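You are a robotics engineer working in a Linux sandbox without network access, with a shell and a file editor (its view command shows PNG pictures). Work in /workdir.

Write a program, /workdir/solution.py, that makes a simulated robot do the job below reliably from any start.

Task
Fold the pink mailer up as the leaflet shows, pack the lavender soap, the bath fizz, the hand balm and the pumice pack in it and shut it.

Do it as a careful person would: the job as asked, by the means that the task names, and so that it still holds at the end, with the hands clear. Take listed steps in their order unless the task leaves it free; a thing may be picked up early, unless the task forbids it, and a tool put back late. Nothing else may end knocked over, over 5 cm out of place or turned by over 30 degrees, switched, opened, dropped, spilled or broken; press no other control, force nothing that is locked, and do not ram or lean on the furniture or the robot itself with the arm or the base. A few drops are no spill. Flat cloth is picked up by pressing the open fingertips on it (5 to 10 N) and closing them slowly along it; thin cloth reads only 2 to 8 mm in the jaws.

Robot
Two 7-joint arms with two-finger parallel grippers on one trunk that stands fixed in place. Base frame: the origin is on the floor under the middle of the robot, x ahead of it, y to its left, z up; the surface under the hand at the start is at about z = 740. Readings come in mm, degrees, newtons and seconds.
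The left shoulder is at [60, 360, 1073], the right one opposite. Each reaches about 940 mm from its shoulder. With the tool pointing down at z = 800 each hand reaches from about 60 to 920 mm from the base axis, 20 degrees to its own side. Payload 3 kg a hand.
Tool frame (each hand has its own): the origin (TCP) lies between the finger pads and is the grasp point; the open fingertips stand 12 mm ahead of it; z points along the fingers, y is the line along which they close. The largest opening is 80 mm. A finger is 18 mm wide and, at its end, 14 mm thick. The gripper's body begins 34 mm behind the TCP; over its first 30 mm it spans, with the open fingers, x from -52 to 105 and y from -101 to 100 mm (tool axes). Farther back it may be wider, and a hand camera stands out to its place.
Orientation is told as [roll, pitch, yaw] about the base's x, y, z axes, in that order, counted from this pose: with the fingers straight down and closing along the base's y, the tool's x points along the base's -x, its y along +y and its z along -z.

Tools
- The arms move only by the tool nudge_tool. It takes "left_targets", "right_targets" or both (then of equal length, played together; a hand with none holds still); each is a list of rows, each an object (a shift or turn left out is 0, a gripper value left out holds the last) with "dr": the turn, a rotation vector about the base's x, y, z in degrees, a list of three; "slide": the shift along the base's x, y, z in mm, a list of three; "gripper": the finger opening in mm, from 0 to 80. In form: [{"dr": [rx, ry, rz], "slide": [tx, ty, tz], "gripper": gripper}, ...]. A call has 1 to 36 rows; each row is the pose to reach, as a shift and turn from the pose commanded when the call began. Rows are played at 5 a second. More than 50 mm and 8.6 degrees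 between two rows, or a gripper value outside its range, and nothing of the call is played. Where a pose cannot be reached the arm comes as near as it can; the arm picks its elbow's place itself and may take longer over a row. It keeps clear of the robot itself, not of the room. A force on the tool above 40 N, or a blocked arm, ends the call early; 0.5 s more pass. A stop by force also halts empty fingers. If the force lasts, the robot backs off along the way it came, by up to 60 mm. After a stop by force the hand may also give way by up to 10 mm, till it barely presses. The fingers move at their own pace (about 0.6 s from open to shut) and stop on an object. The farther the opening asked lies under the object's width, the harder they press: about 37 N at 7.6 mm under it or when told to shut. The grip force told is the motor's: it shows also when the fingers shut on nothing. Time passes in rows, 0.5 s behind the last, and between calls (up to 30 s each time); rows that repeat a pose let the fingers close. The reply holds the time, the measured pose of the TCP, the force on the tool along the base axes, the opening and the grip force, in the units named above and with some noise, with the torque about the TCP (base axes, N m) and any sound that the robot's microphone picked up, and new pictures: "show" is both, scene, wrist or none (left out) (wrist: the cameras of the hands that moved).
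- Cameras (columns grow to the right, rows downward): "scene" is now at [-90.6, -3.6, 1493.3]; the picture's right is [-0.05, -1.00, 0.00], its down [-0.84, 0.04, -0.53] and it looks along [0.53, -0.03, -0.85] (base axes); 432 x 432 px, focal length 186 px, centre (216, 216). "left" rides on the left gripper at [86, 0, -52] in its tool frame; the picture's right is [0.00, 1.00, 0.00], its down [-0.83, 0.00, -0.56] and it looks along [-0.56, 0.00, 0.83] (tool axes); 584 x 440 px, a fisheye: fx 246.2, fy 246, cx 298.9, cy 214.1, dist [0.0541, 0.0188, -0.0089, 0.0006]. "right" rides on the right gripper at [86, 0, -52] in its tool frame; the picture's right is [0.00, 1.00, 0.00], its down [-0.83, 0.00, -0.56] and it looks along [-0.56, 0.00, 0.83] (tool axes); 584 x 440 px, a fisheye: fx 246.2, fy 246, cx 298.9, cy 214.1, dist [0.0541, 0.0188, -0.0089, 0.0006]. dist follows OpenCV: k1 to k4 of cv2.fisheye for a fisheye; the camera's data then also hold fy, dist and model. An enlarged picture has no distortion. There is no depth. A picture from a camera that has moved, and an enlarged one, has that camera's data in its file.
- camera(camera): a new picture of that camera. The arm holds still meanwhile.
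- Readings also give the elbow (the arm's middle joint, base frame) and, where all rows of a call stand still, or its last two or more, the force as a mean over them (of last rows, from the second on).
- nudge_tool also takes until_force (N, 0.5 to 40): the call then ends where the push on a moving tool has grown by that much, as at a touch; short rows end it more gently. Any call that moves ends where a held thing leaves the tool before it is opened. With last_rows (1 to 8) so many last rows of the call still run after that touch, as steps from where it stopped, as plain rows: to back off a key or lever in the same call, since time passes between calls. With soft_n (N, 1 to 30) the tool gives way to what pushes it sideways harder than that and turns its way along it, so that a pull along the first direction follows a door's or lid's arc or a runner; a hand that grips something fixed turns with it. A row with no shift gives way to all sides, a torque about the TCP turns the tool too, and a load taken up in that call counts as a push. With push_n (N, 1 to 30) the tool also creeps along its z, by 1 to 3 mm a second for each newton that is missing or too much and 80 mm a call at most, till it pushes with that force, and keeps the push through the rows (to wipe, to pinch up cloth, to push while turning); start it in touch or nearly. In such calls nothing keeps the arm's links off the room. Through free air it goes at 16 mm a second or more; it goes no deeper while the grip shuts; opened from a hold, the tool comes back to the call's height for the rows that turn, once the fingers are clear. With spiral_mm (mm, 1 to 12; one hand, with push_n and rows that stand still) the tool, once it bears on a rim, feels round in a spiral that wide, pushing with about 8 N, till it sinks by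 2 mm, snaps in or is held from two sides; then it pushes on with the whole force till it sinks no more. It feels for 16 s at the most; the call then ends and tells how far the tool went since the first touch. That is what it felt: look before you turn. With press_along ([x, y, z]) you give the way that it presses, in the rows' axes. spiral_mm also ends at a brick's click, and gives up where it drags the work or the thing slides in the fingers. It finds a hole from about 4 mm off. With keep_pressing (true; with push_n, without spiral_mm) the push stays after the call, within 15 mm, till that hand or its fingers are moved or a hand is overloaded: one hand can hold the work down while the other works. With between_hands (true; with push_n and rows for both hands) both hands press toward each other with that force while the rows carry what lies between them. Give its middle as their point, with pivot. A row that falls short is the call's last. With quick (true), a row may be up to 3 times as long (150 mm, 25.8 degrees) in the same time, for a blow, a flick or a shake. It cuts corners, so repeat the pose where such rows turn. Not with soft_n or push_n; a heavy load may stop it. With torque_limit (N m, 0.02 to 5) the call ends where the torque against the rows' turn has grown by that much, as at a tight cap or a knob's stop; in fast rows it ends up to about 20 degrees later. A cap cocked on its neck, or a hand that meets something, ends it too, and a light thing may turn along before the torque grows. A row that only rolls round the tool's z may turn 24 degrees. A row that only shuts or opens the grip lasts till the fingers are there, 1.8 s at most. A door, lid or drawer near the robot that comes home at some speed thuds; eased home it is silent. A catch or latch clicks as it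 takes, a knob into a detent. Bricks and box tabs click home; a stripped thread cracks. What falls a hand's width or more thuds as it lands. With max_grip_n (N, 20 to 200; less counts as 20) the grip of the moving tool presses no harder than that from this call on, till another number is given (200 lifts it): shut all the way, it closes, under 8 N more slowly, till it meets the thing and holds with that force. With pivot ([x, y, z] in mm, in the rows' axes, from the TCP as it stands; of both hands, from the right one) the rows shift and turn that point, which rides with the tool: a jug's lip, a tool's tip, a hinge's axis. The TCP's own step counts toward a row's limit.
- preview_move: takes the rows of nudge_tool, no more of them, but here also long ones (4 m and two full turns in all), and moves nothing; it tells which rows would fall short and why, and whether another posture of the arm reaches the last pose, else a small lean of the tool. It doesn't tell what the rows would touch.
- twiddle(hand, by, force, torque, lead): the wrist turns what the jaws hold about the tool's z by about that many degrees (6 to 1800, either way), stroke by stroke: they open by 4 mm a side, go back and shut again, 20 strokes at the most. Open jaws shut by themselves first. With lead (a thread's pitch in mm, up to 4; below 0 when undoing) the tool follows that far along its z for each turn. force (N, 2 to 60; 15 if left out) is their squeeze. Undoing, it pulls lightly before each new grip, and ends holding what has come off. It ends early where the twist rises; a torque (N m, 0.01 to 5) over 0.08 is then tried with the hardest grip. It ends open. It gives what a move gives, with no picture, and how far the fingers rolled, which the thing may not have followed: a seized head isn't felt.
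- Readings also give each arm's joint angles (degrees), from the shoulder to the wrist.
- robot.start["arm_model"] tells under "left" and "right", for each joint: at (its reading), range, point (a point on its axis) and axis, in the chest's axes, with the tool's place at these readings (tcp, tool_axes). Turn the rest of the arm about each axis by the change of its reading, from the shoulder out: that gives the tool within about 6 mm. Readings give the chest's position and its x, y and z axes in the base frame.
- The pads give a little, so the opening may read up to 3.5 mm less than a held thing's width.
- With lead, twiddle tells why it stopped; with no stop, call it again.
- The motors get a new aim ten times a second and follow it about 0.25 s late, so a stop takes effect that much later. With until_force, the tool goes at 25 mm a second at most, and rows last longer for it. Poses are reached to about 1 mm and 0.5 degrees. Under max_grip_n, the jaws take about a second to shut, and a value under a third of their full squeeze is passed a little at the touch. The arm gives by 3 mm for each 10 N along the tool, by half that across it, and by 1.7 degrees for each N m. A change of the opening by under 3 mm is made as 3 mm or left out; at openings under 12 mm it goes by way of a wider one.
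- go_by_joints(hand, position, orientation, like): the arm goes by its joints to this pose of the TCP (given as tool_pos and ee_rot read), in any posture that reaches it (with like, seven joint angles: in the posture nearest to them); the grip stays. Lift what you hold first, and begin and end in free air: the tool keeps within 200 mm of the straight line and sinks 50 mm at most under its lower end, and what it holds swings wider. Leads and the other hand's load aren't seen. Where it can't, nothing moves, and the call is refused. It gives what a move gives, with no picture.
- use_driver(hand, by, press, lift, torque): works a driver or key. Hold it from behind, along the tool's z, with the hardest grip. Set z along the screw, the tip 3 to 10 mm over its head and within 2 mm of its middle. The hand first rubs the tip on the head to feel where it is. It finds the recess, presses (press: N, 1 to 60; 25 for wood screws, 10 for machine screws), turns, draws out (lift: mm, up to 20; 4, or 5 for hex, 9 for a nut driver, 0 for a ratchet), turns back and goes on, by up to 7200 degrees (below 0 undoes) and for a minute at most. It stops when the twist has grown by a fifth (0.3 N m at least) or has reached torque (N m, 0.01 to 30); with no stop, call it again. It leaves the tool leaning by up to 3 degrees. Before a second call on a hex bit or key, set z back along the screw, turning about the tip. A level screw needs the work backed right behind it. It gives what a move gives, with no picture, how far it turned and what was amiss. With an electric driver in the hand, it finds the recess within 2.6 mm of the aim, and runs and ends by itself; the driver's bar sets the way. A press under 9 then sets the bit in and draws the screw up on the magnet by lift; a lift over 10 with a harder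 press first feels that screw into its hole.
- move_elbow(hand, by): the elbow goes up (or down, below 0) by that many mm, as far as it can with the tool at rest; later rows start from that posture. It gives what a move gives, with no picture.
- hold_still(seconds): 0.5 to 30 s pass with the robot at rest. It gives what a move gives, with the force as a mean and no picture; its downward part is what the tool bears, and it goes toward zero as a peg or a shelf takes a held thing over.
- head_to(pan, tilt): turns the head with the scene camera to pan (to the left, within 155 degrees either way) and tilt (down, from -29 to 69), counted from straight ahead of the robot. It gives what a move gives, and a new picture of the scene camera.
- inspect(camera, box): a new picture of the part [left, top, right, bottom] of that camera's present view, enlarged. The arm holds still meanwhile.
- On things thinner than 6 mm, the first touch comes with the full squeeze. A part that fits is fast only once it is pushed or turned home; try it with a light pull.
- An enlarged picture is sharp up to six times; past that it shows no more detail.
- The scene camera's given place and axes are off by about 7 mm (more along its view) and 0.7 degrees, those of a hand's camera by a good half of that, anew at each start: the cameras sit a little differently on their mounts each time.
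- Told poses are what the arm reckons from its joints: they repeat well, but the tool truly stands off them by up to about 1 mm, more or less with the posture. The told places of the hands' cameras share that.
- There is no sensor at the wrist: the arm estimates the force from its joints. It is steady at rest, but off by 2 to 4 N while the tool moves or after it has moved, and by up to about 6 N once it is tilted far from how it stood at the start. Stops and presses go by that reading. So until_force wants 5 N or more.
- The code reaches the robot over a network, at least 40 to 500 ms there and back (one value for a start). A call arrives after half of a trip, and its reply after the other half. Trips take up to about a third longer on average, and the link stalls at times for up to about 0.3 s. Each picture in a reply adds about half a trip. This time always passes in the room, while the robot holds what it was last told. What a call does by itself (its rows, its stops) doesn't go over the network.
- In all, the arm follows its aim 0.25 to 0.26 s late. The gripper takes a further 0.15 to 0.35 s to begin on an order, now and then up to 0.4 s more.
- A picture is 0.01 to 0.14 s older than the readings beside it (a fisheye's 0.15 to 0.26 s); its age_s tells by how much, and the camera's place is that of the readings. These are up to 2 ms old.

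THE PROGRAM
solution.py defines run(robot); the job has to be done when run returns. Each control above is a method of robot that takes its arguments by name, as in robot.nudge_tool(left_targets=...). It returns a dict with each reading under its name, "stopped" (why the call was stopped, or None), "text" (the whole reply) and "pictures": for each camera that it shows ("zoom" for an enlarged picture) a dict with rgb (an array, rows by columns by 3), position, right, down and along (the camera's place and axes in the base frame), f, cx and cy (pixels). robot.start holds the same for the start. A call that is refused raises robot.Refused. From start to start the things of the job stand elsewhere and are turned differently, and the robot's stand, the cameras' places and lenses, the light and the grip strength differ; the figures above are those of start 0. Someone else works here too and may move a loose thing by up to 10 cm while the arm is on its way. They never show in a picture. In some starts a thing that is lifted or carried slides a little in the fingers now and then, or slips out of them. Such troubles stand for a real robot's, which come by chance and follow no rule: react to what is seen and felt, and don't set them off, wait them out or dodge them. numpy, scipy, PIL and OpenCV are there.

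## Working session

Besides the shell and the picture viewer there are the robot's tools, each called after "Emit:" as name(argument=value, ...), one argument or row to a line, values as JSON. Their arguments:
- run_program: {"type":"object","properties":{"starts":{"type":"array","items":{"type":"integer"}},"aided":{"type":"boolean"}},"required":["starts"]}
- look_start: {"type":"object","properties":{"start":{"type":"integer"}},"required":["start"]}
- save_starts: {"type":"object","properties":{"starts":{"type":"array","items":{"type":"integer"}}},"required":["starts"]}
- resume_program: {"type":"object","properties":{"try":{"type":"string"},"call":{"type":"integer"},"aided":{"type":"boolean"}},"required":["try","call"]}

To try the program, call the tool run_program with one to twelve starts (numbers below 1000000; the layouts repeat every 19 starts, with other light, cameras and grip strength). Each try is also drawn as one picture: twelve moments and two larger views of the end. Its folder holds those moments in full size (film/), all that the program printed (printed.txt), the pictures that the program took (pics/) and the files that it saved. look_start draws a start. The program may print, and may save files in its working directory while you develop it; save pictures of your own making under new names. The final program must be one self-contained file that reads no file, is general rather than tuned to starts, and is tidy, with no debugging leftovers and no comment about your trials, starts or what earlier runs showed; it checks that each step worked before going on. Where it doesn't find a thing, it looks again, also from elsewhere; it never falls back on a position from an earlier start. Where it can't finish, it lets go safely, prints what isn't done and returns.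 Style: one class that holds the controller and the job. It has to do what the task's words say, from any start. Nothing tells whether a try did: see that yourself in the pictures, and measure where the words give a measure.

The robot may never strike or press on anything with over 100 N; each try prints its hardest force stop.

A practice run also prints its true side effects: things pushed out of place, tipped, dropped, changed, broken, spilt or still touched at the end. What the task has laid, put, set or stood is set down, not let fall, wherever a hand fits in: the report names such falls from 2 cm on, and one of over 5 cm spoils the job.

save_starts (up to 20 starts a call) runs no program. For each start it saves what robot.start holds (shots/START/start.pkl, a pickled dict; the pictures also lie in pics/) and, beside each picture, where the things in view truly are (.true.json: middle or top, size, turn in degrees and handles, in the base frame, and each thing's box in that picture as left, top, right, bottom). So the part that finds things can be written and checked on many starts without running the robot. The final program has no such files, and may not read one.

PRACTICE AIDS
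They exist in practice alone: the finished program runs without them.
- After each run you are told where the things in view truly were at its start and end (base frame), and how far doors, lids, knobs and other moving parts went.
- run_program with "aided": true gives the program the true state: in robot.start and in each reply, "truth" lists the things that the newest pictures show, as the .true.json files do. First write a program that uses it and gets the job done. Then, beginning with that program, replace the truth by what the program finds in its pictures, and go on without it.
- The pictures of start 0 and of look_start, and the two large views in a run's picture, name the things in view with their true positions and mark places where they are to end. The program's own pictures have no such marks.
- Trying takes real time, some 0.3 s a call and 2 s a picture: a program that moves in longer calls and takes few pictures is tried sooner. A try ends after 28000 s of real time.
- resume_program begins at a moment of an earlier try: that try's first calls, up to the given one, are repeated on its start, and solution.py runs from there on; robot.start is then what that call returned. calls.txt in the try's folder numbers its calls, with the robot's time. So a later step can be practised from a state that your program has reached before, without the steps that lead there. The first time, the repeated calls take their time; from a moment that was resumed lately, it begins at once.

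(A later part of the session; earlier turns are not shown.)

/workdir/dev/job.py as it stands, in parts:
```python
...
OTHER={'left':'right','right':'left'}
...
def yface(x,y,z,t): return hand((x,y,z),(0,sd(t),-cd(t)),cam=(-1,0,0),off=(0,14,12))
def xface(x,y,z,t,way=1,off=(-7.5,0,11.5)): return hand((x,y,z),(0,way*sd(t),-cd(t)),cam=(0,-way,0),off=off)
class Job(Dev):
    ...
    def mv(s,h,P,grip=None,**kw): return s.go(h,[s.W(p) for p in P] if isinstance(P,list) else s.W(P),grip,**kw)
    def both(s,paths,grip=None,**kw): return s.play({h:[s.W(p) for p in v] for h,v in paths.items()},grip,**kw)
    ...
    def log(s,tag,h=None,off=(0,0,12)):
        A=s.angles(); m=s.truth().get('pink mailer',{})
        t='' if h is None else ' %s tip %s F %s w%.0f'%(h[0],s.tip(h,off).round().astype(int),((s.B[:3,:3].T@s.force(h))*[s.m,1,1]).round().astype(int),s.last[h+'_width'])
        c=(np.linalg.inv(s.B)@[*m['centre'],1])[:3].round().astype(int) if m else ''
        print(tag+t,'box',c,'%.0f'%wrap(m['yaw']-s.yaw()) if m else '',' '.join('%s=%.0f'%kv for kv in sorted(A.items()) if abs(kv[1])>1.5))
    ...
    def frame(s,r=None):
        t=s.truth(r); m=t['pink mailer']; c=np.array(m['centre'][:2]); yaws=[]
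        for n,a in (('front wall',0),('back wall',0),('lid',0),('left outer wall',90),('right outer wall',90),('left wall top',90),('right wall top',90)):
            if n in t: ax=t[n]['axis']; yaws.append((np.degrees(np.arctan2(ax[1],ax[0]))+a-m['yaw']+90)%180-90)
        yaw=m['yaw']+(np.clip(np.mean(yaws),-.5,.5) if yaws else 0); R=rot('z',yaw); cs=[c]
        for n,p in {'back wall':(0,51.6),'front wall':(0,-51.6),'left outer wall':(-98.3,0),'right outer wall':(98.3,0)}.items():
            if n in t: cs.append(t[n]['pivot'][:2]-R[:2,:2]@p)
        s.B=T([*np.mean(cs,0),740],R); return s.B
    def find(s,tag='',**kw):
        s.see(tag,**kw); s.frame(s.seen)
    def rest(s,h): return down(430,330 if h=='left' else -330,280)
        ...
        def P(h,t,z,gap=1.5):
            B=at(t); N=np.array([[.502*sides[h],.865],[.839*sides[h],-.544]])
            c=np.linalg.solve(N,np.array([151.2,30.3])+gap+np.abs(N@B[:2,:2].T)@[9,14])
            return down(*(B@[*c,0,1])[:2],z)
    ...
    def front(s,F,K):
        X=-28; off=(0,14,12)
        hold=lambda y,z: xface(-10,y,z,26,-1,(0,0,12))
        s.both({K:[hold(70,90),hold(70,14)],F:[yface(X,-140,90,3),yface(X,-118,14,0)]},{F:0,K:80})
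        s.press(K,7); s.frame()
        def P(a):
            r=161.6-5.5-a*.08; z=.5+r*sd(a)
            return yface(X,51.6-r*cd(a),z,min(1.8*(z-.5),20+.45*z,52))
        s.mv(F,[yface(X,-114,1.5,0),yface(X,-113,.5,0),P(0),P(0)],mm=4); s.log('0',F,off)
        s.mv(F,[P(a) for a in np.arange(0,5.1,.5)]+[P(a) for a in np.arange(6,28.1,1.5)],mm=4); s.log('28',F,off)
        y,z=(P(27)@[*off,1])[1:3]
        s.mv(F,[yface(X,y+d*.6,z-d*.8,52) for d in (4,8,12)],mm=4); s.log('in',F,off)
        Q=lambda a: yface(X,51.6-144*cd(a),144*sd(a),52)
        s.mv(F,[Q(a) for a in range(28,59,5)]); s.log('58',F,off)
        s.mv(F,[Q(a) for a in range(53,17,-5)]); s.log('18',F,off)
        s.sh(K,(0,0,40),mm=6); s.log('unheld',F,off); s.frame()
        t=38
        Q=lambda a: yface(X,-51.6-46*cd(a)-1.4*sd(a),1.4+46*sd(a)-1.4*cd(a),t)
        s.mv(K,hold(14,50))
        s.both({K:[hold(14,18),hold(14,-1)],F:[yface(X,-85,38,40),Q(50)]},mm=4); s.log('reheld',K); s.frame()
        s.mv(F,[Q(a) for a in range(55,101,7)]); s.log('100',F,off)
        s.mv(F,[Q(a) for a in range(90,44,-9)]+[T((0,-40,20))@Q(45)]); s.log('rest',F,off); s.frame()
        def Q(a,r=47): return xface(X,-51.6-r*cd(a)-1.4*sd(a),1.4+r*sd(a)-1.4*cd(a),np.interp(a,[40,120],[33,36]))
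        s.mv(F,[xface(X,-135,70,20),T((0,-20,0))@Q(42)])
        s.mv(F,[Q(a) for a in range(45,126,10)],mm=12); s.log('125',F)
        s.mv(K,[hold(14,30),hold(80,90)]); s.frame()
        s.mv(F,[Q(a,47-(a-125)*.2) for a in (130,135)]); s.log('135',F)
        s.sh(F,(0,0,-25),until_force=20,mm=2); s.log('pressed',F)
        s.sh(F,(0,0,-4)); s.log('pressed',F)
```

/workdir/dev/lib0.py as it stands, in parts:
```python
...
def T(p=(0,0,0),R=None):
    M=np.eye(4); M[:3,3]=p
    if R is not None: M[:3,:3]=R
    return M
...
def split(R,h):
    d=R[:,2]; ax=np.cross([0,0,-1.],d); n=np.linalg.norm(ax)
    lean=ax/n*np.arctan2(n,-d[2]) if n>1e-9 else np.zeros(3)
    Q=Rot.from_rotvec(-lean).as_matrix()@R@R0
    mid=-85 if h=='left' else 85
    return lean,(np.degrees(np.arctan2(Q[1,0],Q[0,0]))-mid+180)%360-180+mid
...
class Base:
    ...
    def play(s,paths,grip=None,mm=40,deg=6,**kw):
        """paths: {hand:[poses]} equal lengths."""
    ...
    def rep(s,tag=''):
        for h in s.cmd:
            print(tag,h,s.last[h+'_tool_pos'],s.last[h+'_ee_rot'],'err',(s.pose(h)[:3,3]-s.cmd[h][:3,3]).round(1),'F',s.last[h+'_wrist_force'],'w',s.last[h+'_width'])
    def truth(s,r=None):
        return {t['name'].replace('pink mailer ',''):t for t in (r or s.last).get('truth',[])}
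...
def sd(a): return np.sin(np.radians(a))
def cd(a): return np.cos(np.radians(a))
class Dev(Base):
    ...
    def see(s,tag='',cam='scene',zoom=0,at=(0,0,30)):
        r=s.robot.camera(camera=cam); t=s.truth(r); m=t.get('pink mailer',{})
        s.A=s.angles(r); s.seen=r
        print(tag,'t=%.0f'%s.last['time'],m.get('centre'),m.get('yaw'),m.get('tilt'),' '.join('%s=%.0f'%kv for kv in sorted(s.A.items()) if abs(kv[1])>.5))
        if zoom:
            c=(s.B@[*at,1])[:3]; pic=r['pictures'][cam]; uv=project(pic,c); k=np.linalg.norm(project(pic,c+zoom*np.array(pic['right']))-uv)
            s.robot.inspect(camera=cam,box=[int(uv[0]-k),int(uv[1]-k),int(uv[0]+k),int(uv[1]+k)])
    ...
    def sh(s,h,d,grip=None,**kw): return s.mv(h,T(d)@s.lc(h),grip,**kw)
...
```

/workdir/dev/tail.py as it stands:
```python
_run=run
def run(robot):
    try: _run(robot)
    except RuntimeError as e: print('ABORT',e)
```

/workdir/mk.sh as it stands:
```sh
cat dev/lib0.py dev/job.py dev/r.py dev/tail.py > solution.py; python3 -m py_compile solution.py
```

Emit:
resume_program(
  try="027_start11",
  call=17,
  aided=true,
)

```text
start 11: the program ran to its end; ended at 111 s after 28 calls; force stops 0; side effects: gift box front is still touched; picture: runs/030_start11/film.png
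truly, at the start (base frame, mm): pink mailer middle [482.0, -4.0, 741.0], turned -88.0 degrees; lavender soap middle [384.0, 219.0, 749.0], turned 143.0 degrees; pink mailer inside top [486.0, -4.0, 743.0], turned -88.0 degrees; bath fizz middle [403.0, 371.0, 749.0], turned -88.0 degrees; hand balm middle [430.0, -338.0, 749.0], turned -157.0 degrees; pumice pack middle [571.0, -418.0, 749.0], turned -167.0 degrees; pink mailer right inner wall middle [488.0, -195.0, 741.0], turned to -0.0 degrees (shut 90.0, open 0.0); pink mailer right wall top middle [487.0, -164.0, 741.0], turned to -0.0 degrees (shut 90.0, open 0.0); pink mailer right outer wall middle [486.0, -132.0, 741.0], turned to -0.0 degrees (shut 90.0, open 0.0); pink mailer left inner wall middle [476.0, 187.0, 741.0], turned to -0.0 degrees (shut 90.0, open 0.0); pink mailer left wall top middle [477.0, 156.0, 741.0], turned to -0.0 degrees (shut 90.0, open 0.0); pink mailer right back ear middle [565.0, -119.0, 741.0], turned to 0.0 degrees (shut 90.0, open 0.0); pink mailer right front ear middle [407.0, -124.0, 741.0], turned to -0.0 degrees (shut 90.0, open 0.0); pink mailer left back ear middle [558.0, 116.0, 741.0], turned to 0.0 degrees (shut 90.0, open 0.0); pink mailer left outer wall middle [478.0, 123.0, 741.0], turned to -0.0 degrees (shut 90.0, open 0.0); pink mailer left lid wing middle [639.0, 109.0, 741.0], turned to 0.0 degrees (shut 90.0, open 0.0)
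truly, at the end (base frame, mm): pink mailer middle [464.0, 23.0, 751.0], turned -6.0 degrees; lavender soap middle [479.0, 470.0, 749.0], turned -180.0 degrees; pink mailer inside top [465.0, 27.0, 752.0], turned -6.0 degrees; bath fizz middle [569.0, 470.0, 749.0], turned 0.0 degrees; hand balm middle [481.0, -470.0, 749.0], turned 180.0 degrees; pumice pack middle [571.0, -418.0, 749.0], turned -167.0 degrees; pink mailer front wall middle [459.0, -34.0, 788.0], turned to 64.7 degrees (shut 90.0, open 0.0); pink mailer left front ear middle [342.0, -23.0, 787.0], turned to 0.0 degrees (shut 90.0, open 0.0); pink mailer back wall middle [472.0, 103.0, 745.0], turned to 17.4 degrees (shut 90.0, open 0.0); pink mailer left outer wall middle [338.0, 36.0, 751.0], turned to 0.0 degrees (shut 90.0, open 0.0); pink mailer right front ear middle [576.0, -46.0, 787.0], turned to 0.0 degrees (shut 90.0, open 0.0); pink mailer left wall top middle [305.0, 39.0, 751.0], turned to -0.0 degrees (shut 90.0, open 0.0); pink mailer left back ear middle [355.0, 112.0, 745.0], turned to 0.0 degrees (shut 90.0, open 0.0); pink mailer right outer wall middle [591.0, 11.0, 751.0], turned to 0.0 degrees (shut 90.0, open 0.0); pink mailer lid middle [480.0, 180.0, 755.0], turned to -0.1 degrees (shut 90.0, open 0.0); pink mailer right back ear middle [589.0, 90.0, 745.0], turned to 0.0 degrees (shut 90.0, open 0.0)
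truly, parts that move: pink mailer right inner wall turns from 90 (shut) to 0 (open) degrees: -0 at the start, -0 to -0 on the way, 0 at the end; pink mailer right wall top turns from 90 (shut) to 0 (open) degrees: -0 at the start, -0 to -0 on the way, 0 at the end; pink mailer right outer wall turns from 90 (shut) to 0 (open) degrees: -0 at the start, -0 to 1.1 on the way, 0 at the end; pink mailer left inner wall turns from 90 (shut) to 0 (open) degrees: -0 at the start, -0 to -0 on the way, 0 at the end; pink mailer left wall top turns from 90 (shut) to 0 (open) degrees: -0 at the start, -0 to -0 on the way, -0 at the end; pink mailer right back ear turns from 90 (shut) to 0 (open) degrees: 0 at the start, 0 to 0 on the way, 0 at the end; pink mailer right front ear turns from 90 (shut) to 0 (open) degrees: -0 at the start, -0 to -0 on the way, 0 at the end; pink mailer left back ear turns from 90 (shut) to 0 (open) degrees: 0 at the start, 0 to 0.1 on the way, 0 at the end
parked t=39 [482.0, -4.0, 741.0] -88.0 0 
 left [321.8, 49.3, 753.3] [-0.2, -0.1, 0.1] err [-0.3  0.7  0.3] F [0.4, -1.5, 0.4] w 0.0
 right [586.4, 48.9, 753.7] [-0.2, -0.2, -0.1] err [-1.5  0.3  0.7] F [0.2, -2.7, 1.1] w 0.0
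dragged t=59 [456.0, -67.0, 742.0] -1.0 0 
0 r tip [ -30 -108    0] F [ 1 -9  2] w0 box [0 1 2] 0 
28 r tip [-29 -90  71] F [  0 -10   2] w0 box [ 1  6 21] 0 bw=22 fw=9 low=2
in r tip [-30 -79  60] F [ 0 -3 -1] w0 box [ 1  7 22] 0 bw=23 fw=6 low=2
58 r tip [-30 -25 122] F [-1 -2  0] w0 box [ 0 25 44] 0 bw=56 fw=5 low=2
18 r tip [-31 -82  52] F [-2 12 36] w0 box [ 1  5 21] 0 bw=22 low=3
unheld r tip [-31 -82  50] F [-3 10 28] w0 box [ 1  6 21] 0 bw=22
reheld l tip [-9 12  9] F [-1 -2 24] w80 box [1 1 4] 0 bw=17 fw=41
100 r tip [-30 -49  47] F [-1 -3 -4] w0 box [0 1 2] 0 bw=13 fw=94
rest r tip [ -31 -125   52] F [0 1 1] w0 box [0 1 1] 0 bw=13 fw=46
125 r tip [-29 -33  36] F [ 3 -4  0] w0 box [0 0 1] 0 bw=13 fw=125
135 r tip [-30 -27  29] F [2 0 1] w0 box [ 1 31 17] -2 bw=17 fw=65
pressed r tip [-30 -27   6] F [1 3 5] w0 box [ 2 38 11] -3 bw=17 fw=65
pressed r tip [-29 -27   5] F [ 1  5 11] w0 box [ 1 39 11] -3 bw=17 fw=65
end t=110 [464.0, 23.0, 751.0] -6.0 10 bw=17 fw=65
```

```bash
cd /workdir; python3 - <<'E'
s=open('dev/job.py').read()
s=s.replace("""        Q=lambda a: yface(X,51.6-144*cd(a),144*sd(a),52)
        s.mv(F,[Q(a) for a in range(28,59,5)]); s.log('58',F,off)
        s.mv(F,[Q(a) for a in range(53,17,-5)]); s.log('18',F,off)""","""        Q=lambda a: yface(X,51.6-144*cd(a),144*sd(a),min(52,2*a))
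        s.mv(F,[Q(a) for a in range(28,59,5)]); s.log('58',F,off)
        s.mv(F,[Q(a) for a in range(53,21,-5)]); s.log('18',F,off)""")
s=s.replace("s.mv(K,hold(14,50))","s.mv(K,hold(20,50))").replace("[hold(14,18),hold(14,-1)]","[hold(20,18),hold(20,-1)]")
a=s.index("        def Q(a,r=47): return xface")
s=s[:a]+'''        def Q(a,r=47): return xface(X,-51.6-r*cd(a)-1.4*sd(a),1.4+r*sd(a)-1.4*cd(a),np.interp(a,[40,120],[33,38]))
        s.mv(F,[xface(X,-135,70,20),T((0,-20,0))@Q(42)])
        s.mv(F,[Q(a) for a in range(45,141,10)]+[Q(139)],mm=12); s.log('139',F)
        s.sh(F,(0,0,-25),until_force=14,mm=2); s.log('pressed',F)
        s.sh(F,(0,0,-8),mm=3); s.log('pressed',F)
        s.mv(K,[hold(22,20),hold(60,100),hold(200,130)]); s.log('free',F); s.frame()
    def back(s,F,K):
        X=-15; Q=lambda y,z,t: xface(X,y,z,t,-1)
        def A(a,r=47): return Q(51.6+r*cd(a)+1.4*sd(a),1.4+r*sd(a)-1.4*cd(a),np.interp(a,[75,140],[47,36]))
        s.mv(K,[Q(300,130,30),Q(295,42,38),Q(240,42,40)],grip=0); s.log('under',K)
        s.mv(K,[Q(222,88,50),Q(190,134,56),Q(160,162,60),Q(124,178,62)],mm=15); s.log('up',K)
        s.mv(K,[Q(92,105,60),A(72)],mm=15); s.log('72',K)
        s.mv(K,[A(a) for a in range(80,121,8)]); s.log('120',K)
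        s.mv(K,[A(a) for a in (126,132,139)]); s.log('139',K)
        s.sh(K,(0,0,-25),until_force=14,mm=2); s.log('pressed',K)
        s.sh(K,(0,0,-9),mm=3); s.log('pressed',K); s.see('',zoom=150)
        s.mv(K,[A(a) for a in range(140,69,-10)]+[Q(130,70,47),Q(200,120,30)]); s.log('released',F); s.frame()
        Q=lambda a,r=47: xface(-28,-51.6-r*cd(a)-1.4*sd(a),1.4+r*sd(a)-1.4*cd(a),38)
        s.mv(F,[Q(a) for a in range(140,69,-10)]+[xface(-28,-110,100,20)]); s.log('released',F)
'''
open('dev/job.py','w').write(s)
E
grep -n camera runs/030_start11/calls.txt
cat > dev/r.py <<'E'
def run(robot):
    b=Job(robot); b.find('dragged')
    b.front('right','left'); b.back('right','left'); b.play({h:[b.rest(h)] for h in OTHER}); b.see('end',zoom=200)
E
sh mk.sh
```

```text
17:17 39.2 s camera
18:18 39.7 s camera
24:24 59.0 s camera
44:44 110.1 s camera
```

Emit:
resume_program(
  try="030_start11",
  call=24,
  aided=true,
)

```text
start 11: the program ran to its end; ended at 92 s after 13 calls; force stops 1, the hardest at 40 N; side effects: gift box is still touched; gift box front is still touched; picture: runs/031_start11/film.png
truly, at the start (base frame, mm): pink mailer middle [482.0, -4.0, 741.0], turned -88.0 degrees; lavender soap middle [384.0, 219.0, 749.0], turned 143.0 degrees; pink mailer inside top [486.0, -4.0, 743.0], turned -88.0 degrees; bath fizz middle [403.0, 371.0, 749.0], turned -88.0 degrees; hand balm middle [430.0, -338.0, 749.0], turned -157.0 degrees; pumice pack middle [571.0, -418.0, 749.0], turned -167.0 degrees; pink mailer right inner wall middle [488.0, -195.0, 741.0], turned to -0.0 degrees (shut 90.0, open 0.0); pink mailer right wall top middle [487.0, -164.0, 741.0], turned to -0.0 degrees (shut 90.0, open 0.0); pink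 mailer right outer wall middle [486.0, -132.0, 741.0], turned to -0.0 degrees (shut 90.0, open 0.0); pink mailer left inner wall middle [476.0, 187.0, 741.0], turned to -0.0 degrees (shut 90.0, open 0.0); pink mailer left wall top middle [477.0, 156.0, 741.0], turned to -0.0 degrees (shut 90.0, open 0.0); pink mailer right back ear middle [565.0, -119.0, 741.0], turned to 0.0 degrees (shut 90.0, open 0.0); pink mailer right front ear middle [407.0, -124.0, 741.0], turned to -0.0 degrees (shut 90.0, open 0.0); pink mailer left back ear middle [558.0, 116.0, 741.0], turned to 0.0 degrees (shut 90.0, open 0.0); pink mailer left outer wall middle [478.0, 123.0, 741.0], turned to -0.0 degrees (shut 90.0, open 0.0); pink mailer left lid wing middle [639.0, 109.0, 741.0], turned to 0.0 degrees (shut 90.0, open 0.0)
truly, at the end (base frame, mm): pink mailer middle [462.0, -31.0, 743.0], turned -2.0 degrees; lavender soap middle [479.0, 470.0, 749.0], turned -180.0 degrees; pink mailer inside top [462.0, -27.0, 744.0], turned -2.0 degrees; bath fizz middle [569.0, 470.0, 749.0], turned 0.0 degrees; hand balm middle [481.0, -470.0, 749.0], turned 180.0 degrees; pumice pack middle [571.0, -418.0, 749.0], turned -167.0 degrees; pink mailer front wall middle [459.0, -101.0, 766.0], turned to 49.6 degrees (shut 90.0, open 0.0); pink mailer back wall middle [465.0, 49.0, 746.0], turned to 10.4 degrees (shut 90.0, open 0.0); pink mailer left front ear middle [342.0, -96.0, 765.0], turned to -0.6 degrees (shut 90.0, open 0.0); pink mailer left outer wall middle [335.0, -27.0, 743.0], turned to 0.5 degrees (shut 90.0, open 0.0); pink mailer left back ear middle [347.0, 52.0, 746.0], turned to 0.1 degrees (shut 90.0, open 0.0); pink mailer right outer wall middle [589.0, -36.0, 743.0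], turned to 0.5 degrees (shut 90.0, open 0.0); pink mailer right back ear middle [582.0, 43.0, 746.0], turned to 0.0 degrees (shut 90.0, open 0.0); pink mailer lid middle [468.0, 127.0, 759.0], turned to 0.2 degrees (shut 90.0, open 0.0); pink mailer right front ear middle [577.0, -105.0, 765.0], turned to -0.4 degrees (shut 90.0, open 0.0); pink mailer left wall top middle [302.0, -26.0, 743.0], turned to 0.0 degrees (shut 90.0, open 0.0)
truly, parts that move: pink mailer right inner wall turns from 90 (shut) to 0 (open) degrees: -0 at the start, -0 to -0 on the way, 0 at the end; pink mailer right wall top turns from 90 (shut) to 0 (open) degrees: -0 at the start, -0 to -0 on the way, 0 at the end; pink mailer right outer wall turns from 90 (shut) to 0 (open) degrees: -0 at the start, -0 to 1 on the way, 0.5 at the end; pink mailer left inner wall turns from 90 (shut) to 0 (open) degrees: -0 at the start, -0 to -0 on the way, 0 at the end; pink mailer left wall top turns from 90 (shut) to 0 (open) degrees: -0 at the start, -0 to -0 on the way, 0 at the end; pink mailer right back ear turns from 90 (shut) to 0 (open) degrees: 0 at the start, 0 to 0 on the way, 0 at the end; pink mailer right front ear turns from 90 (shut) to 0 (open) degrees: -0 at the start, -0.4 to -0 on the way, -0.4 at the end; pink mailer left back ear turns from 90 (shut) to 0 (open) degrees: 0 at the start, 0 to 0.1 on the way, 0.1 at the end
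dragged t=59 [456.0, -67.0, 742.0] -1.0 0 
0 r tip [ -28 -107    1] F [ 1 -8  1] w0 box [0 2 2] 0 
28 r tip [-27 -89  72] F [ 0 -6  2] w0 box [ 1  7 21] 0 bw=22 fw=9 low=2
in r tip [-26 -82  63] F [ 0 -9  4] w0 box [ 2  5 10] 0 bw=10 fw=39 low=2
58 r tip [-27 -27 123] F [ 3 -4  3] w0 box [ 2 15 33] 0 bw=37 fw=52 low=3
18 r tip [-27 -83  57] F [-2 -5  3] w0 box [1 4 7] 0 bw=6 fw=44
unheld r tip [-28 -81  56] F [1 2 1] w0 box [ 3 16 11] -1 bw=10 fw=24
reheld l tip [-9 21  7] F [-5  2 22] w80 box [ 1 13  1] -0 bw=10 fw=24
  note: stopped in row 7 (right hand): the force on the tool passed its limit at 40 N (the readings are from after the stop); the commanded pose is now the measured one
 left [452.4, -20.8, 759.0] [0.0, -25.5, -91.6] err [3.  5.  9.2] F [-0.3, 0.9, 5.3] w 79.8
 right [430.7, -119.6, 796.0] [37.5, 0.1, -1.9] err [0. 0. 0.] F [0.9, -1.1, 0.3] w 0.0
[71.0, 36.6, -25.8, 124.7, 90.7, 30.7, -124.0] [-44.2, 45.5, 57.9, 154.5, -1.7, -6.3, 6.4]
ABORT short
```

```bash
cd /workdir; python3 - <<'E'
s=open('dev/job.py').read()
a=s.index("        def P(a):\n            r=161.6"); b=s.index("        s.mv(F,[Q(a) for a in range(45,141,10)]")
s=s[:a]+'''        def P(a,out=0):
            r=np.interp(a,[0,25,58],[156,153,143])+out; z=.3+r*sd(a)
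            return yface(X,51.6-r*cd(a),z,min(1.8*(z-.3),20+.45*z,52))
        s.mv(F,[yface(X,-114,1.5,0),yface(X,-113,.3,0),P(0),P(0)],mm=4); s.log('0',F,off)
        s.mv(F,[P(a) for a in np.arange(0,5.1,.5)]+[P(a) for a in np.arange(6,28.1,1.5)]+[P(a) for a in range(31,59,3)],mm=8); s.log('58',F,off)
        s.mv(F,[P(a,(58-a)*.4) for a in range(53,22,-5)]+[yface(X,-150,70,30)]); s.log('off',F,off); s.frame()
        s.mv(F,[xface(X,-150,70,20),xface(X,-130,27,35),xface(X,-82,27,35)]); s.log('under',F)
        Q=lambda a: xface(X,51.6-134*cd(a),134*sd(a),min(55,25+a*.9))
        s.mv(F,[Q(a) for a in range(15,56,5)]); s.log('55',F)
        s.mv(F,[Q(a) for a in range(50,19,-5)]); s.log('20',F)
        s.mv(K,[hold(70,14),hold(70,50),hold(20,50)],mm=10); s.log('unheld',F); s.frame()
        def Q(a,r=47): return xface(X,-51.6-r*cd(a)-1.4*sd(a),1.4+r*sd(a)-1.4*cd(a),38)
        s.both({K:[hold(20,16),hold(20,-1)],F:[Q(50,44),Q(45,44)]},mm=4); s.log('reheld',K); s.frame()
'''+s[b:]
open('dev/job.py','w').write(s)
E
sh mk.sh
```

```text
(no output)
```

Emit:
resume_program(
  try="030_start11",
  call=24,
  aided=true,
)

```text
start 11: the program ran to its end; ended at 102 s after 14 calls; force stops 1, the hardest at 42 N; side effects: gift box is still touched; gift box front is still touched; picture: runs/032_start11/film.png
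truly, at the start (base frame, mm): pink mailer middle [482.0, -4.0, 741.0], turned -88.0 degrees; lavender soap middle [384.0, 219.0, 749.0], turned 143.0 degrees; pink mailer inside top [486.0, -4.0, 743.0], turned -88.0 degrees; bath fizz middle [403.0, 371.0, 749.0], turned -88.0 degrees; hand balm middle [430.0, -338.0, 749.0], turned -157.0 degrees; pumice pack middle [571.0, -418.0, 749.0], turned -167.0 degrees; pink mailer right inner wall middle [488.0, -195.0, 741.0], turned to -0.0 degrees (shut 90.0, open 0.0); pink mailer right wall top middle [487.0, -164.0, 741.0], turned to -0.0 degrees (shut 90.0, open 0.0); pink mailer right outer wall middle [486.0, -132.0, 741.0], turned to -0.0 degrees (shut 90.0, open 0.0); pink mailer left inner wall middle [476.0, 187.0, 741.0], turned to -0.0 degrees (shut 90.0, open 0.0); pink mailer left wall top middle [477.0, 156.0, 741.0], turned to -0.0 degrees (shut 90.0, open 0.0); pink mailer right back ear middle [565.0, -119.0, 741.0], turned to 0.0 degrees (shut 90.0, open 0.0); pink mailer right front ear middle [407.0, -124.0, 741.0], turned to -0.0 degrees (shut 90.0, open 0.0); pink mailer left back ear middle [558.0, 116.0, 741.0], turned to 0.0 degrees (shut 90.0, open 0.0); pink mailer left outer wall middle [478.0, 123.0, 741.0], turned to -0.0 degrees (shut 90.0, open 0.0); pink mailer left lid wing middle [639.0, 109.0, 741.0], turned to 0.0 degrees (shut 90.0, open 0.0)
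truly, at the end (base frame, mm): pink mailer middle [458.0, -55.0, 762.0], turned -1.0 degrees; lavender soap middle [479.0, 470.0, 749.0], turned -180.0 degrees; pink mailer inside top [458.0, -51.0, 762.0], turned -1.0 degrees; bath fizz middle [569.0, 470.0, 749.0], turned 0.0 degrees; hand balm middle [481.0, -470.0, 749.0], turned 180.0 degrees; pumice pack middle [571.0, -418.0, 749.0], turned -167.0 degrees; pink mailer front wall middle [457.0, -121.0, 804.0], turned to 24.6 degrees (shut 90.0, open 0.0); pink mailer back wall middle [459.0, 21.0, 742.0], turned to 23.9 degrees (shut 90.0, open 0.0); pink mailer left front ear middle [340.0, -119.0, 803.0], turned to 0.0 degrees (shut 90.0, open 0.0); pink mailer left outer wall middle [331.0, -53.0, 763.0], turned to 2.6 degrees (shut 90.0, open 0.0); pink mailer left back ear middle [342.0, 22.0, 742.0], turned to 0.0 degrees (shut 90.0, open 0.0); pink mailer lid middle [461.0, 100.0, 743.0], turned to 0.3 degrees (shut 90.0, open 0.0); pink mailer right back ear middle [577.0, 18.0, 742.0], turned to 0.1 degrees (shut 90.0, open 0.0); pink mailer right outer wall middle [586.0, -57.0, 763.0], turned to 1.9 degrees (shut 90.0, open 0.0); pink mailer right front ear middle [575.0, -122.0, 803.0], turned to 0.0 degrees (shut 90.0, open 0.0); pink mailer left wall top middle [298.0, -52.0, 765.0], turned to 0.0 degrees (shut 90.0, open 0.0)
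truly, parts that move: pink mailer right inner wall turns from 90 (shut) to 0 (open) degrees: -0 at the start, -0 to -0 on the way, -0 at the end; pink mailer right wall top turns from 90 (shut) to 0 (open) degrees: -0 at the start, -0 to -0 on the way, -0 at the end; pink mailer right outer wall turns from 90 (shut) to 0 (open) degrees: -0 at the start, -0 to 4 on the way, 1.9 at the end; pink mailer left inner wall turns from 90 (shut) to 0 (open) degrees: -0 at the start, -0 to -0 on the way, -0 at the end; pink mailer left wall top turns from 90 (shut) to 0 (open) degrees: -0 at the start, -0 to -0 on the way, 0 at the end; pink mailer right back ear turns from 90 (shut) to 0 (open) degrees: 0 at the start, 0 to 0.1 on the way, 0.1 at the end; pink mailer right front ear turns from 90 (shut) to 0 (open) degrees: -0 at the start, -0 to -0 on the way, 0 at the end; pink mailer left back ear turns from 90 (shut) to 0 (open) degrees: 0 at the start, -0.9 to 0.1 on the way, 0 at the end
dragged t=59 [456.0, -67.0, 742.0] -1.0 0 
0 r tip [ -28 -107    0] F [ 1 -9  1] w0 box [0 2 2] 0 
58 r tip [-28 -25 122] F [ 2 -3  1] w0 box [ 1 26 44] 0 bw=55 fw=6 low=3 row=3
off r tip [ -28 -151   70] F [-1  1 -1] w0 box [ 2  6 19] 0 bw=20 low=3 row=3
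under r tip [-29 -88  22] F [ 2 -1  1] w0 box [ 0  0 20] -0 bw=21 low=3
55 r tip [-28 -29 103] F [ 0 -1  0] w0 box [ 0 19 45] -0 bw=56 fw=2 low=3
20 r tip [-28 -80  40] F [0 1 1] w0 box [ 0  1 24] -0 bw=26 fw=2 low=3
unheld r tip [-28 -80  40] F [0 1 2] w0 box [-1  4 24] -0 bw=25 fw=2
reheld l tip [-10  19  12] F [-5  1 35] w80 box [ 0 -3 16] -0 bw=23 fw=15 low=4 row=4
  note: stopped in row 7 (left hand): the force on the tool passed its limit at 42 N (the readings are from after the stop); the commanded pose is now the measured one
 left [449.0, -30.3, 767.1] [-0.2, -26.5, -90.2] err [ 1.9  1.7 17.3] F [-0.5, 1.8, 9.1] w 80.1
 right [428.6, -128.8, 791.7] [0.0, -38.1, 89.2] err [0. 0. 0.] F [0.8, 0.9, -0.8] w 0.0
[71.1, 35.4, -25.0, 124.8, 91.1, 29.9, -122.4] [-47.2, 49.1, 49.7, 151.0, -47.5, -3.5, -49.7]
ABORT short
```

```bash
cd /workdir; tail -3 runs/032_start11/calls.txt
cat > dev/r.py <<'E'
def run(robot):
    b=Job(robot); b.find('x',zoom=130); b.rep(); print({k:(v.get('pivot'),v.get('now')) for k,v in b.truth(b.seen).items() if k in ('front wall','back wall','lid')})
    robot.camera(camera='right'); robot.camera(camera='left')
E
sh mk.sh
```

```text
36 95.6 s nudge_tool
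37 99.2 s nudge_tool
38 101.5 s nudge_tool
```

Emit:
resume_program(
  try="032_start11",
  call=37,
  aided=true,
)

```text
start 11: the program crashed; ended at 100 s after 1 calls; force stops 0; side effects: gift box is still touched; gift box front is still touched; picture: runs/033_start11/film.png
truly, at the start (base frame, mm): pink mailer middle [482.0, -4.0, 741.0], turned -88.0 degrees; lavender soap middle [384.0, 219.0, 749.0], turned 143.0 degrees; pink mailer inside top [486.0, -4.0, 743.0], turned -88.0 degrees; bath fizz middle [403.0, 371.0, 749.0], turned -88.0 degrees; hand balm middle [430.0, -338.0, 749.0], turned -157.0 degrees; pumice pack middle [571.0, -418.0, 749.0], turned -167.0 degrees; pink mailer right inner wall middle [488.0, -195.0, 741.0], turned to -0.0 degrees (shut 90.0, open 0.0); pink mailer right wall top middle [487.0, -164.0, 741.0], turned to -0.0 degrees (shut 90.0, open 0.0); pink mailer right outer wall middle [486.0, -132.0, 741.0], turned to -0.0 degrees (shut 90.0, open 0.0); pink mailer left inner wall middle [476.0, 187.0, 741.0], turned to -0.0 degrees (shut 90.0, open 0.0); pink mailer left wall top middle [477.0, 156.0, 741.0], turned to -0.0 degrees (shut 90.0, open 0.0); pink mailer right back ear middle [565.0, -119.0, 741.0], turned to 0.0 degrees (shut 90.0, open 0.0); pink mailer right front ear middle [407.0, -124.0, 741.0], turned to -0.0 degrees (shut 90.0, open 0.0); pink mailer left back ear middle [558.0, 116.0, 741.0], turned to 0.0 degrees (shut 90.0, open 0.0); pink mailer left outer wall middle [478.0, 123.0, 741.0], turned to -0.0 degrees (shut 90.0, open 0.0); pink mailer left lid wing middle [639.0, 109.0, 741.0], turned to 0.0 degrees (shut 90.0, open 0.0)
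truly, at the end (base frame, mm): pink mailer middle [457.0, -60.0, 755.0], turned -1.0 degrees; lavender soap middle [479.0, 470.0, 749.0], turned -180.0 degrees; pink mailer inside top [457.0, -56.0, 756.0], turned -1.0 degrees; bath fizz middle [569.0, 470.0, 749.0], turned 0.0 degrees; hand balm middle [481.0, -470.0, 749.0], turned 180.0 degrees; pumice pack middle [571.0, -418.0, 749.0], turned -167.0 degrees; pink mailer front wall middle [456.0, -134.0, 784.0], turned to 15.3 degrees (shut 90.0, open 0.0); pink mailer back wall middle [458.0, 19.0, 745.0], turned to 23.4 degrees (shut 90.0, open 0.0); pink mailer left front ear middle [339.0, -131.0, 783.0], turned to 0.0 degrees (shut 90.0, open 0.0); pink mailer left back ear middle [341.0, 19.0, 745.0], turned to 0.0 degrees (shut 90.0, open 0.0); pink mailer left outer wall middle [330.0, -58.0, 757.0], turned to 4.1 degrees (shut 90.0, open 0.0); pink mailer lid middle [459.0, 97.0, 756.0], turned to 0.3 degrees (shut 90.0, open 0.0); pink mailer right back ear middle [576.0, 15.0, 745.0], turned to 0.1 degrees (shut 90.0, open 0.0); pink mailer right outer wall middle [585.0, -61.0, 757.0], turned to 3.9 degrees (shut 90.0, open 0.0); pink mailer right front ear middle [574.0, -135.0, 783.0], turned to 0.0 degrees (shut 90.0, open 0.0); pink mailer left wall top middle [297.0, -56.0, 760.0], turned to 0.0 degrees (shut 90.0, open 0.0)
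truly, parts that move: pink mailer right inner wall turns from 90 (shut) to 0 (open) degrees: -0 at the start, -0 to -0 on the way, -0 at the end; pink mailer right wall top turns from 90 (shut) to 0 (open) degrees: -0 at the start, -0 to -0 on the way, -0 at the end; pink mailer right outer wall turns from 90 (shut) to 0 (open) degrees: -0 at the start, -0 to 4 on the way, 3.9 at the end; pink mailer left inner wall turns from 90 (shut) to 0 (open) degrees: -0 at the start, -0 to -0 on the way, -0 at the end; pink mailer left wall top turns from 90 (shut) to 0 (open) degrees: -0 at the start, -0 to -0 on the way, 0 at the end; pink mailer right back ear turns from 90 (shut) to 0 (open) degrees: 0 at the start, 0 to 0.1 on the way, 0.1 at the end; pink mailer right front ear turns from 90 (shut) to 0 (open) degrees: -0 at the start, -0 to -0 on the way, 0 at the end; pink mailer left back ear turns from 90 (shut) to 0 (open) degrees: 0 at the start, -0.9 to 0.1 on the way, 0 at the end
x t=99 [457.0, -60.0, 755.0] -1.0 16 bw=23 fw=15 low=4 row=4
Traceback (most recent call last):
  File "solution.py", line 214, in run
    try: _run(robot)
         ~~~~^^^^^^^
  File "solution.py", line 210, in run
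    b=Job(robot); b.find('x',zoom=130); b.rep(); print({k:(v.get('pivot'),v.get('now')) for k,v in b.truth(b.seen).items() if k in ('front wall','back wall','lid')})
                  ~~~~~~^^^^^^^^^^^^^^
  File "solution.py", line 147, in find
    s.see(tag,**kw); s.frame(s.seen)
    ~~~~~^^^^^^^^^^
  File "solution.py", line 99, in see
    c=(s.B@[*at,1])[:3]; pic=r['pictures'][cam]; uv=project(pic,c); k=np.linalg.norm(project(pic,c+zoom*np.array(pic['right']))-uv)
       ^^^
AttributeError: 'Job' object has no attribute 'B'
```

```bash
cd /workdir; cat > dev/sheet.py <<'E'
import sys,glob,cv2,numpy as np
d=sorted(glob.glob('runs/*'))[-1] if sys.argv[1]=='-' else glob.glob('runs/%s_*'%sys.argv[1])[0]
size=int(sys.argv[2]) if len(sys.argv)>2 else 400
cols=int(sys.argv[3]) if len(sys.argv)>3 else 4
fs=sorted(f for f in glob.glob(d+'/pics/*.png') if (len(sys.argv)>5 and any(k in f for k in sys.argv[5].split(','))) or (len(sys.argv)<6 and 'zoom' in f))
if len(sys.argv)>4: fs=eval('fs[%s]'%sys.argv[4])
ims=[]
for f in fs:
    im=cv2.imread(f); h,w=im.shape[:2]
    if w>h: im=im[:,(w-h)//2:(w+h)//2]
    im=cv2.resize(im,(size,size),interpolation=cv2.INTER_AREA); cv2.putText(im,f.split('/')[-1][:-4],(3,14),0,.5,(0,255,255),1); ims.append(im)
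cols=min(cols,len(ims))
while len(ims)%cols: ims.append(ims[0]*0)
cv2.imwrite('pics/sheet.png',np.vstack([np.hstack(ims[i:i+cols]) for i in range(0,len(ims),cols)]))
print(d,len(fs))
E
python3 dev/sheet.py - 440 3 -3: zoom,left,right
```

```text
Traceback (most recent call last):
  File "/workdir/dev/sheet.py", line 13, in <module>
    while len(ims)%cols: ims.append(ims[0]*0)
          ~~~~~~~~^~~~~
ZeroDivisionError: integer modulo by zero
```

View /workdir/pics/sheet.png

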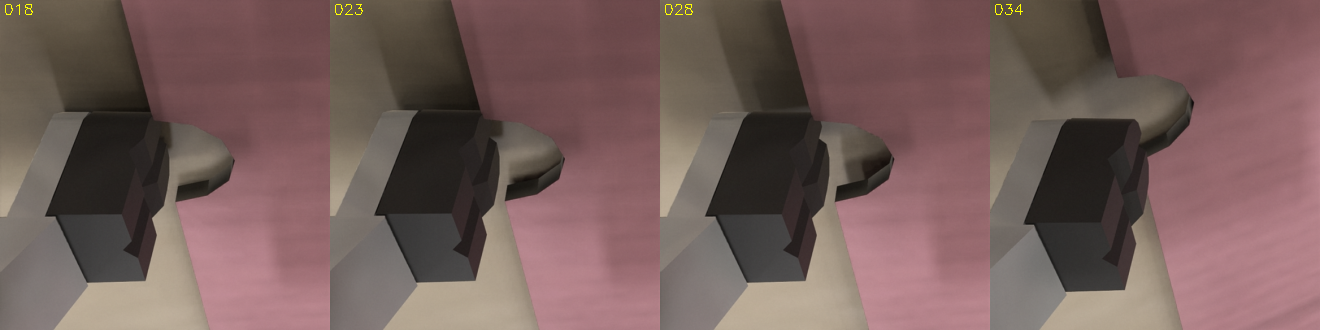

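```bash
cd /workdir; sed -i 's/b=Job(robot); b.find/b=Job(robot); b.find(); b.find/' dev/r.py; sh mk.sh
```

```text
(no output)
```

Emit:
resume_program(
  try="032_start11",
  call=37,
  aided=true,
)

```text
start 11: the program ran to its end; ended at 102 s after 5 calls; force stops 0; side effects: gift box is still touched; gift box front is still touched; picture: runs/034_start11/film.png
truly, at the start (base frame, mm): pink mailer middle [482.0, -4.0, 741.0], turned -88.0 degrees; lavender soap middle [384.0, 219.0, 749.0], turned 143.0 degrees; pink mailer inside top [486.0, -4.0, 743.0], turned -88.0 degrees; bath fizz middle [403.0, 371.0, 749.0], turned -88.0 degrees; hand balm middle [430.0, -338.0, 749.0], turned -157.0 degrees; pumice pack middle [571.0, -418.0, 749.0], turned -167.0 degrees; pink mailer right inner wall middle [488.0, -195.0, 741.0], turned to -0.0 degrees (shut 90.0, open 0.0); pink mailer right wall top middle [487.0, -164.0, 741.0], turned to -0.0 degrees (shut 90.0, open 0.0); pink mailer right outer wall middle [486.0, -132.0, 741.0], turned to -0.0 degrees (shut 90.0, open 0.0); pink mailer left inner wall middle [476.0, 187.0, 741.0], turned to -0.0 degrees (shut 90.0, open 0.0); pink mailer left wall top middle [477.0, 156.0, 741.0], turned to -0.0 degrees (shut 90.0, open 0.0); pink mailer right back ear middle [565.0, -119.0, 741.0], turned to 0.0 degrees (shut 90.0, open 0.0); pink mailer right front ear middle [407.0, -124.0, 741.0], turned to -0.0 degrees (shut 90.0, open 0.0); pink mailer left back ear middle [558.0, 116.0, 741.0], turned to 0.0 degrees (shut 90.0, open 0.0); pink mailer left outer wall middle [478.0, 123.0, 741.0], turned to -0.0 degrees (shut 90.0, open 0.0); pink mailer left lid wing middle [639.0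, 109.0, 741.0], turned to 0.0 degrees (shut 90.0, open 0.0)
truly, at the end (base frame, mm): pink mailer middle [457.0, -60.0, 755.0], turned -1.0 degrees; pink mailer inside top [457.0, -56.0, 755.0], turned -1.0 degrees; pink mailer front wall middle [456.0, -134.0, 784.0], turned to 16.4 degrees (shut 90.0, open 0.0); pink mailer back wall middle [458.0, 19.0, 746.0], turned to 23.4 degrees (shut 90.0, open 0.0); pink mailer left front ear middle [339.0, -131.0, 783.0], turned to 0.0 degrees (shut 90.0, open 0.0); pink mailer left back ear middle [341.0, 19.0, 745.0], turned to 0.0 degrees (shut 90.0, open 0.0); pink mailer left outer wall middle [330.0, -58.0, 757.0], turned to 4.0 degrees (shut 90.0, open 0.0); pink mailer lid middle [459.0, 97.0, 757.0], turned to 0.3 degrees (shut 90.0, open 0.0); pink mailer right back ear middle [576.0, 15.0, 745.0], turned to 0.1 degrees (shut 90.0, open 0.0); pink mailer right outer wall middle [585.0, -61.0, 757.0], turned to 3.8 degrees (shut 90.0, open 0.0); pink mailer right front ear middle [574.0, -135.0, 783.0], turned to 0.0 degrees (shut 90.0, open 0.0); pink mailer left wall top middle [298.0, -57.0, 759.0], turned to 0.0 degrees (shut 90.0, open 0.0); pink mailer left lid wing middle [351.0, 98.0, 757.0], turned to 0.1 degrees (shut 90.0, open 0.0); pink mailer right wall top middle [617.0, -61.0, 759.0], turned to 0.0 degrees (shut 90.0, open 0.0); pink mailer left inner wall middle [266.0, -56.0, 761.0], turned to 0.0 degrees (shut 90.0, open 0.0); pink mailer right inner wall middle [648.0, -61.0, 761.0], turned to -0.0 degrees (shut 90.0, open 0.0)
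truly, parts that move: pink mailer right inner wall turns from 90 (shut) to 0 (open) degrees: -0 at the start, -0 to -0 on the way, -0 at the end; pink mailer right wall top turns from 90 (shut) to 0 (open) degrees: -0 at the start, -0 to -0 on the way, 0 at the end; pink mailer right outer wall turns from 90 (shut) to 0 (open) degrees: -0 at the start, -0 to 4 on the way, 3.8 at the end; pink mailer left inner wall turns from 90 (shut) to 0 (open) degrees: -0 at the start, -0 to -0 on the way, 0 at the end; pink mailer left wall top turns from 90 (shut) to 0 (open) degrees: -0 at the start, -0 to -0 on the way, 0 at the end; pink mailer right back ear turns from 90 (shut) to 0 (open) degrees: 0 at the start, 0 to 0.1 on the way, 0.1 at the end; pink mailer right front ear turns from 90 (shut) to 0 (open) degrees: -0 at the start, -0 to -0 on the way, 0 at the end; pink mailer left back ear turns from 90 (shut) to 0 (open) degrees: 0 at the start, 0 to 0 on the way, 0 at the end
 t=99 [457.0, -60.0, 755.0] -1.0 16 bw=23 fw=15 low=4 row=4
x t=99 [457.0, -60.0, 755.0] -1.0 16 bw=23 fw=16 low=4 row=4
 left [447.5, -32.7, 763.5] [-0.1, -26.6, -90.3] err [0. 0. 0.] F [-5.4, 0.7, 35.1] w 80.1
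 right [427.5, -154.9, 775.7] [0.1, -38.1, 89.2] err [0. 0. 0.] F [-0.1, -3.7, -2.8] w 0.0
{'front wall': ([457.0, -110.0, 769.0], 15.5), 'back wall': ([458.0, -10.0, 741.0], 23.4), 'lid': ([459.0, 47.0, 749.0], 0.3)}
```

```bash
cd /workdir; python3 dev/sheet.py - 440 3 -3: zoom,left,right
```

```text
runs/034_start11 3
```

View /workdir/pics/sheet.png

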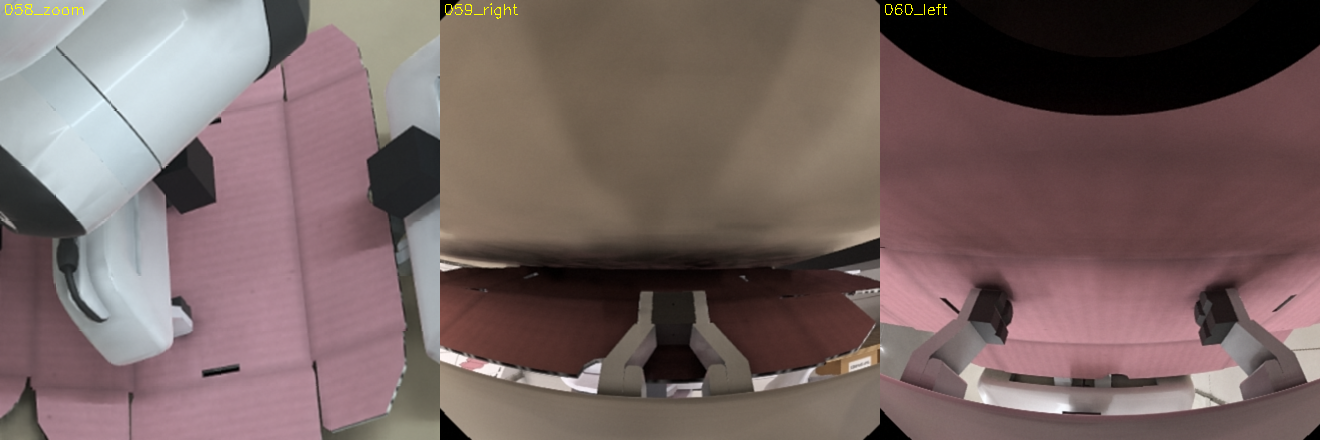

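```bash
cd /workdir; sed -i 's/hold(20,50)/hold(3,60)/; s/\[hold(20,16),hold(20,-1)\]/[hold(4,20),hold(5,-1)]/; s/\[hold(22,20),hold(60,100)/[hold(14,20),hold(60,100)/' dev/job.py
cat > dev/r.py <<'E'
def run(robot):
    b=Job(robot); b.find('dragged')
    b.front('right','left'); b.back('right','left'); b.play({h:[b.rest(h)] for h in OTHER}); b.see('end',zoom=200)
E
sh mk.sh
```

```text
(no output)
```

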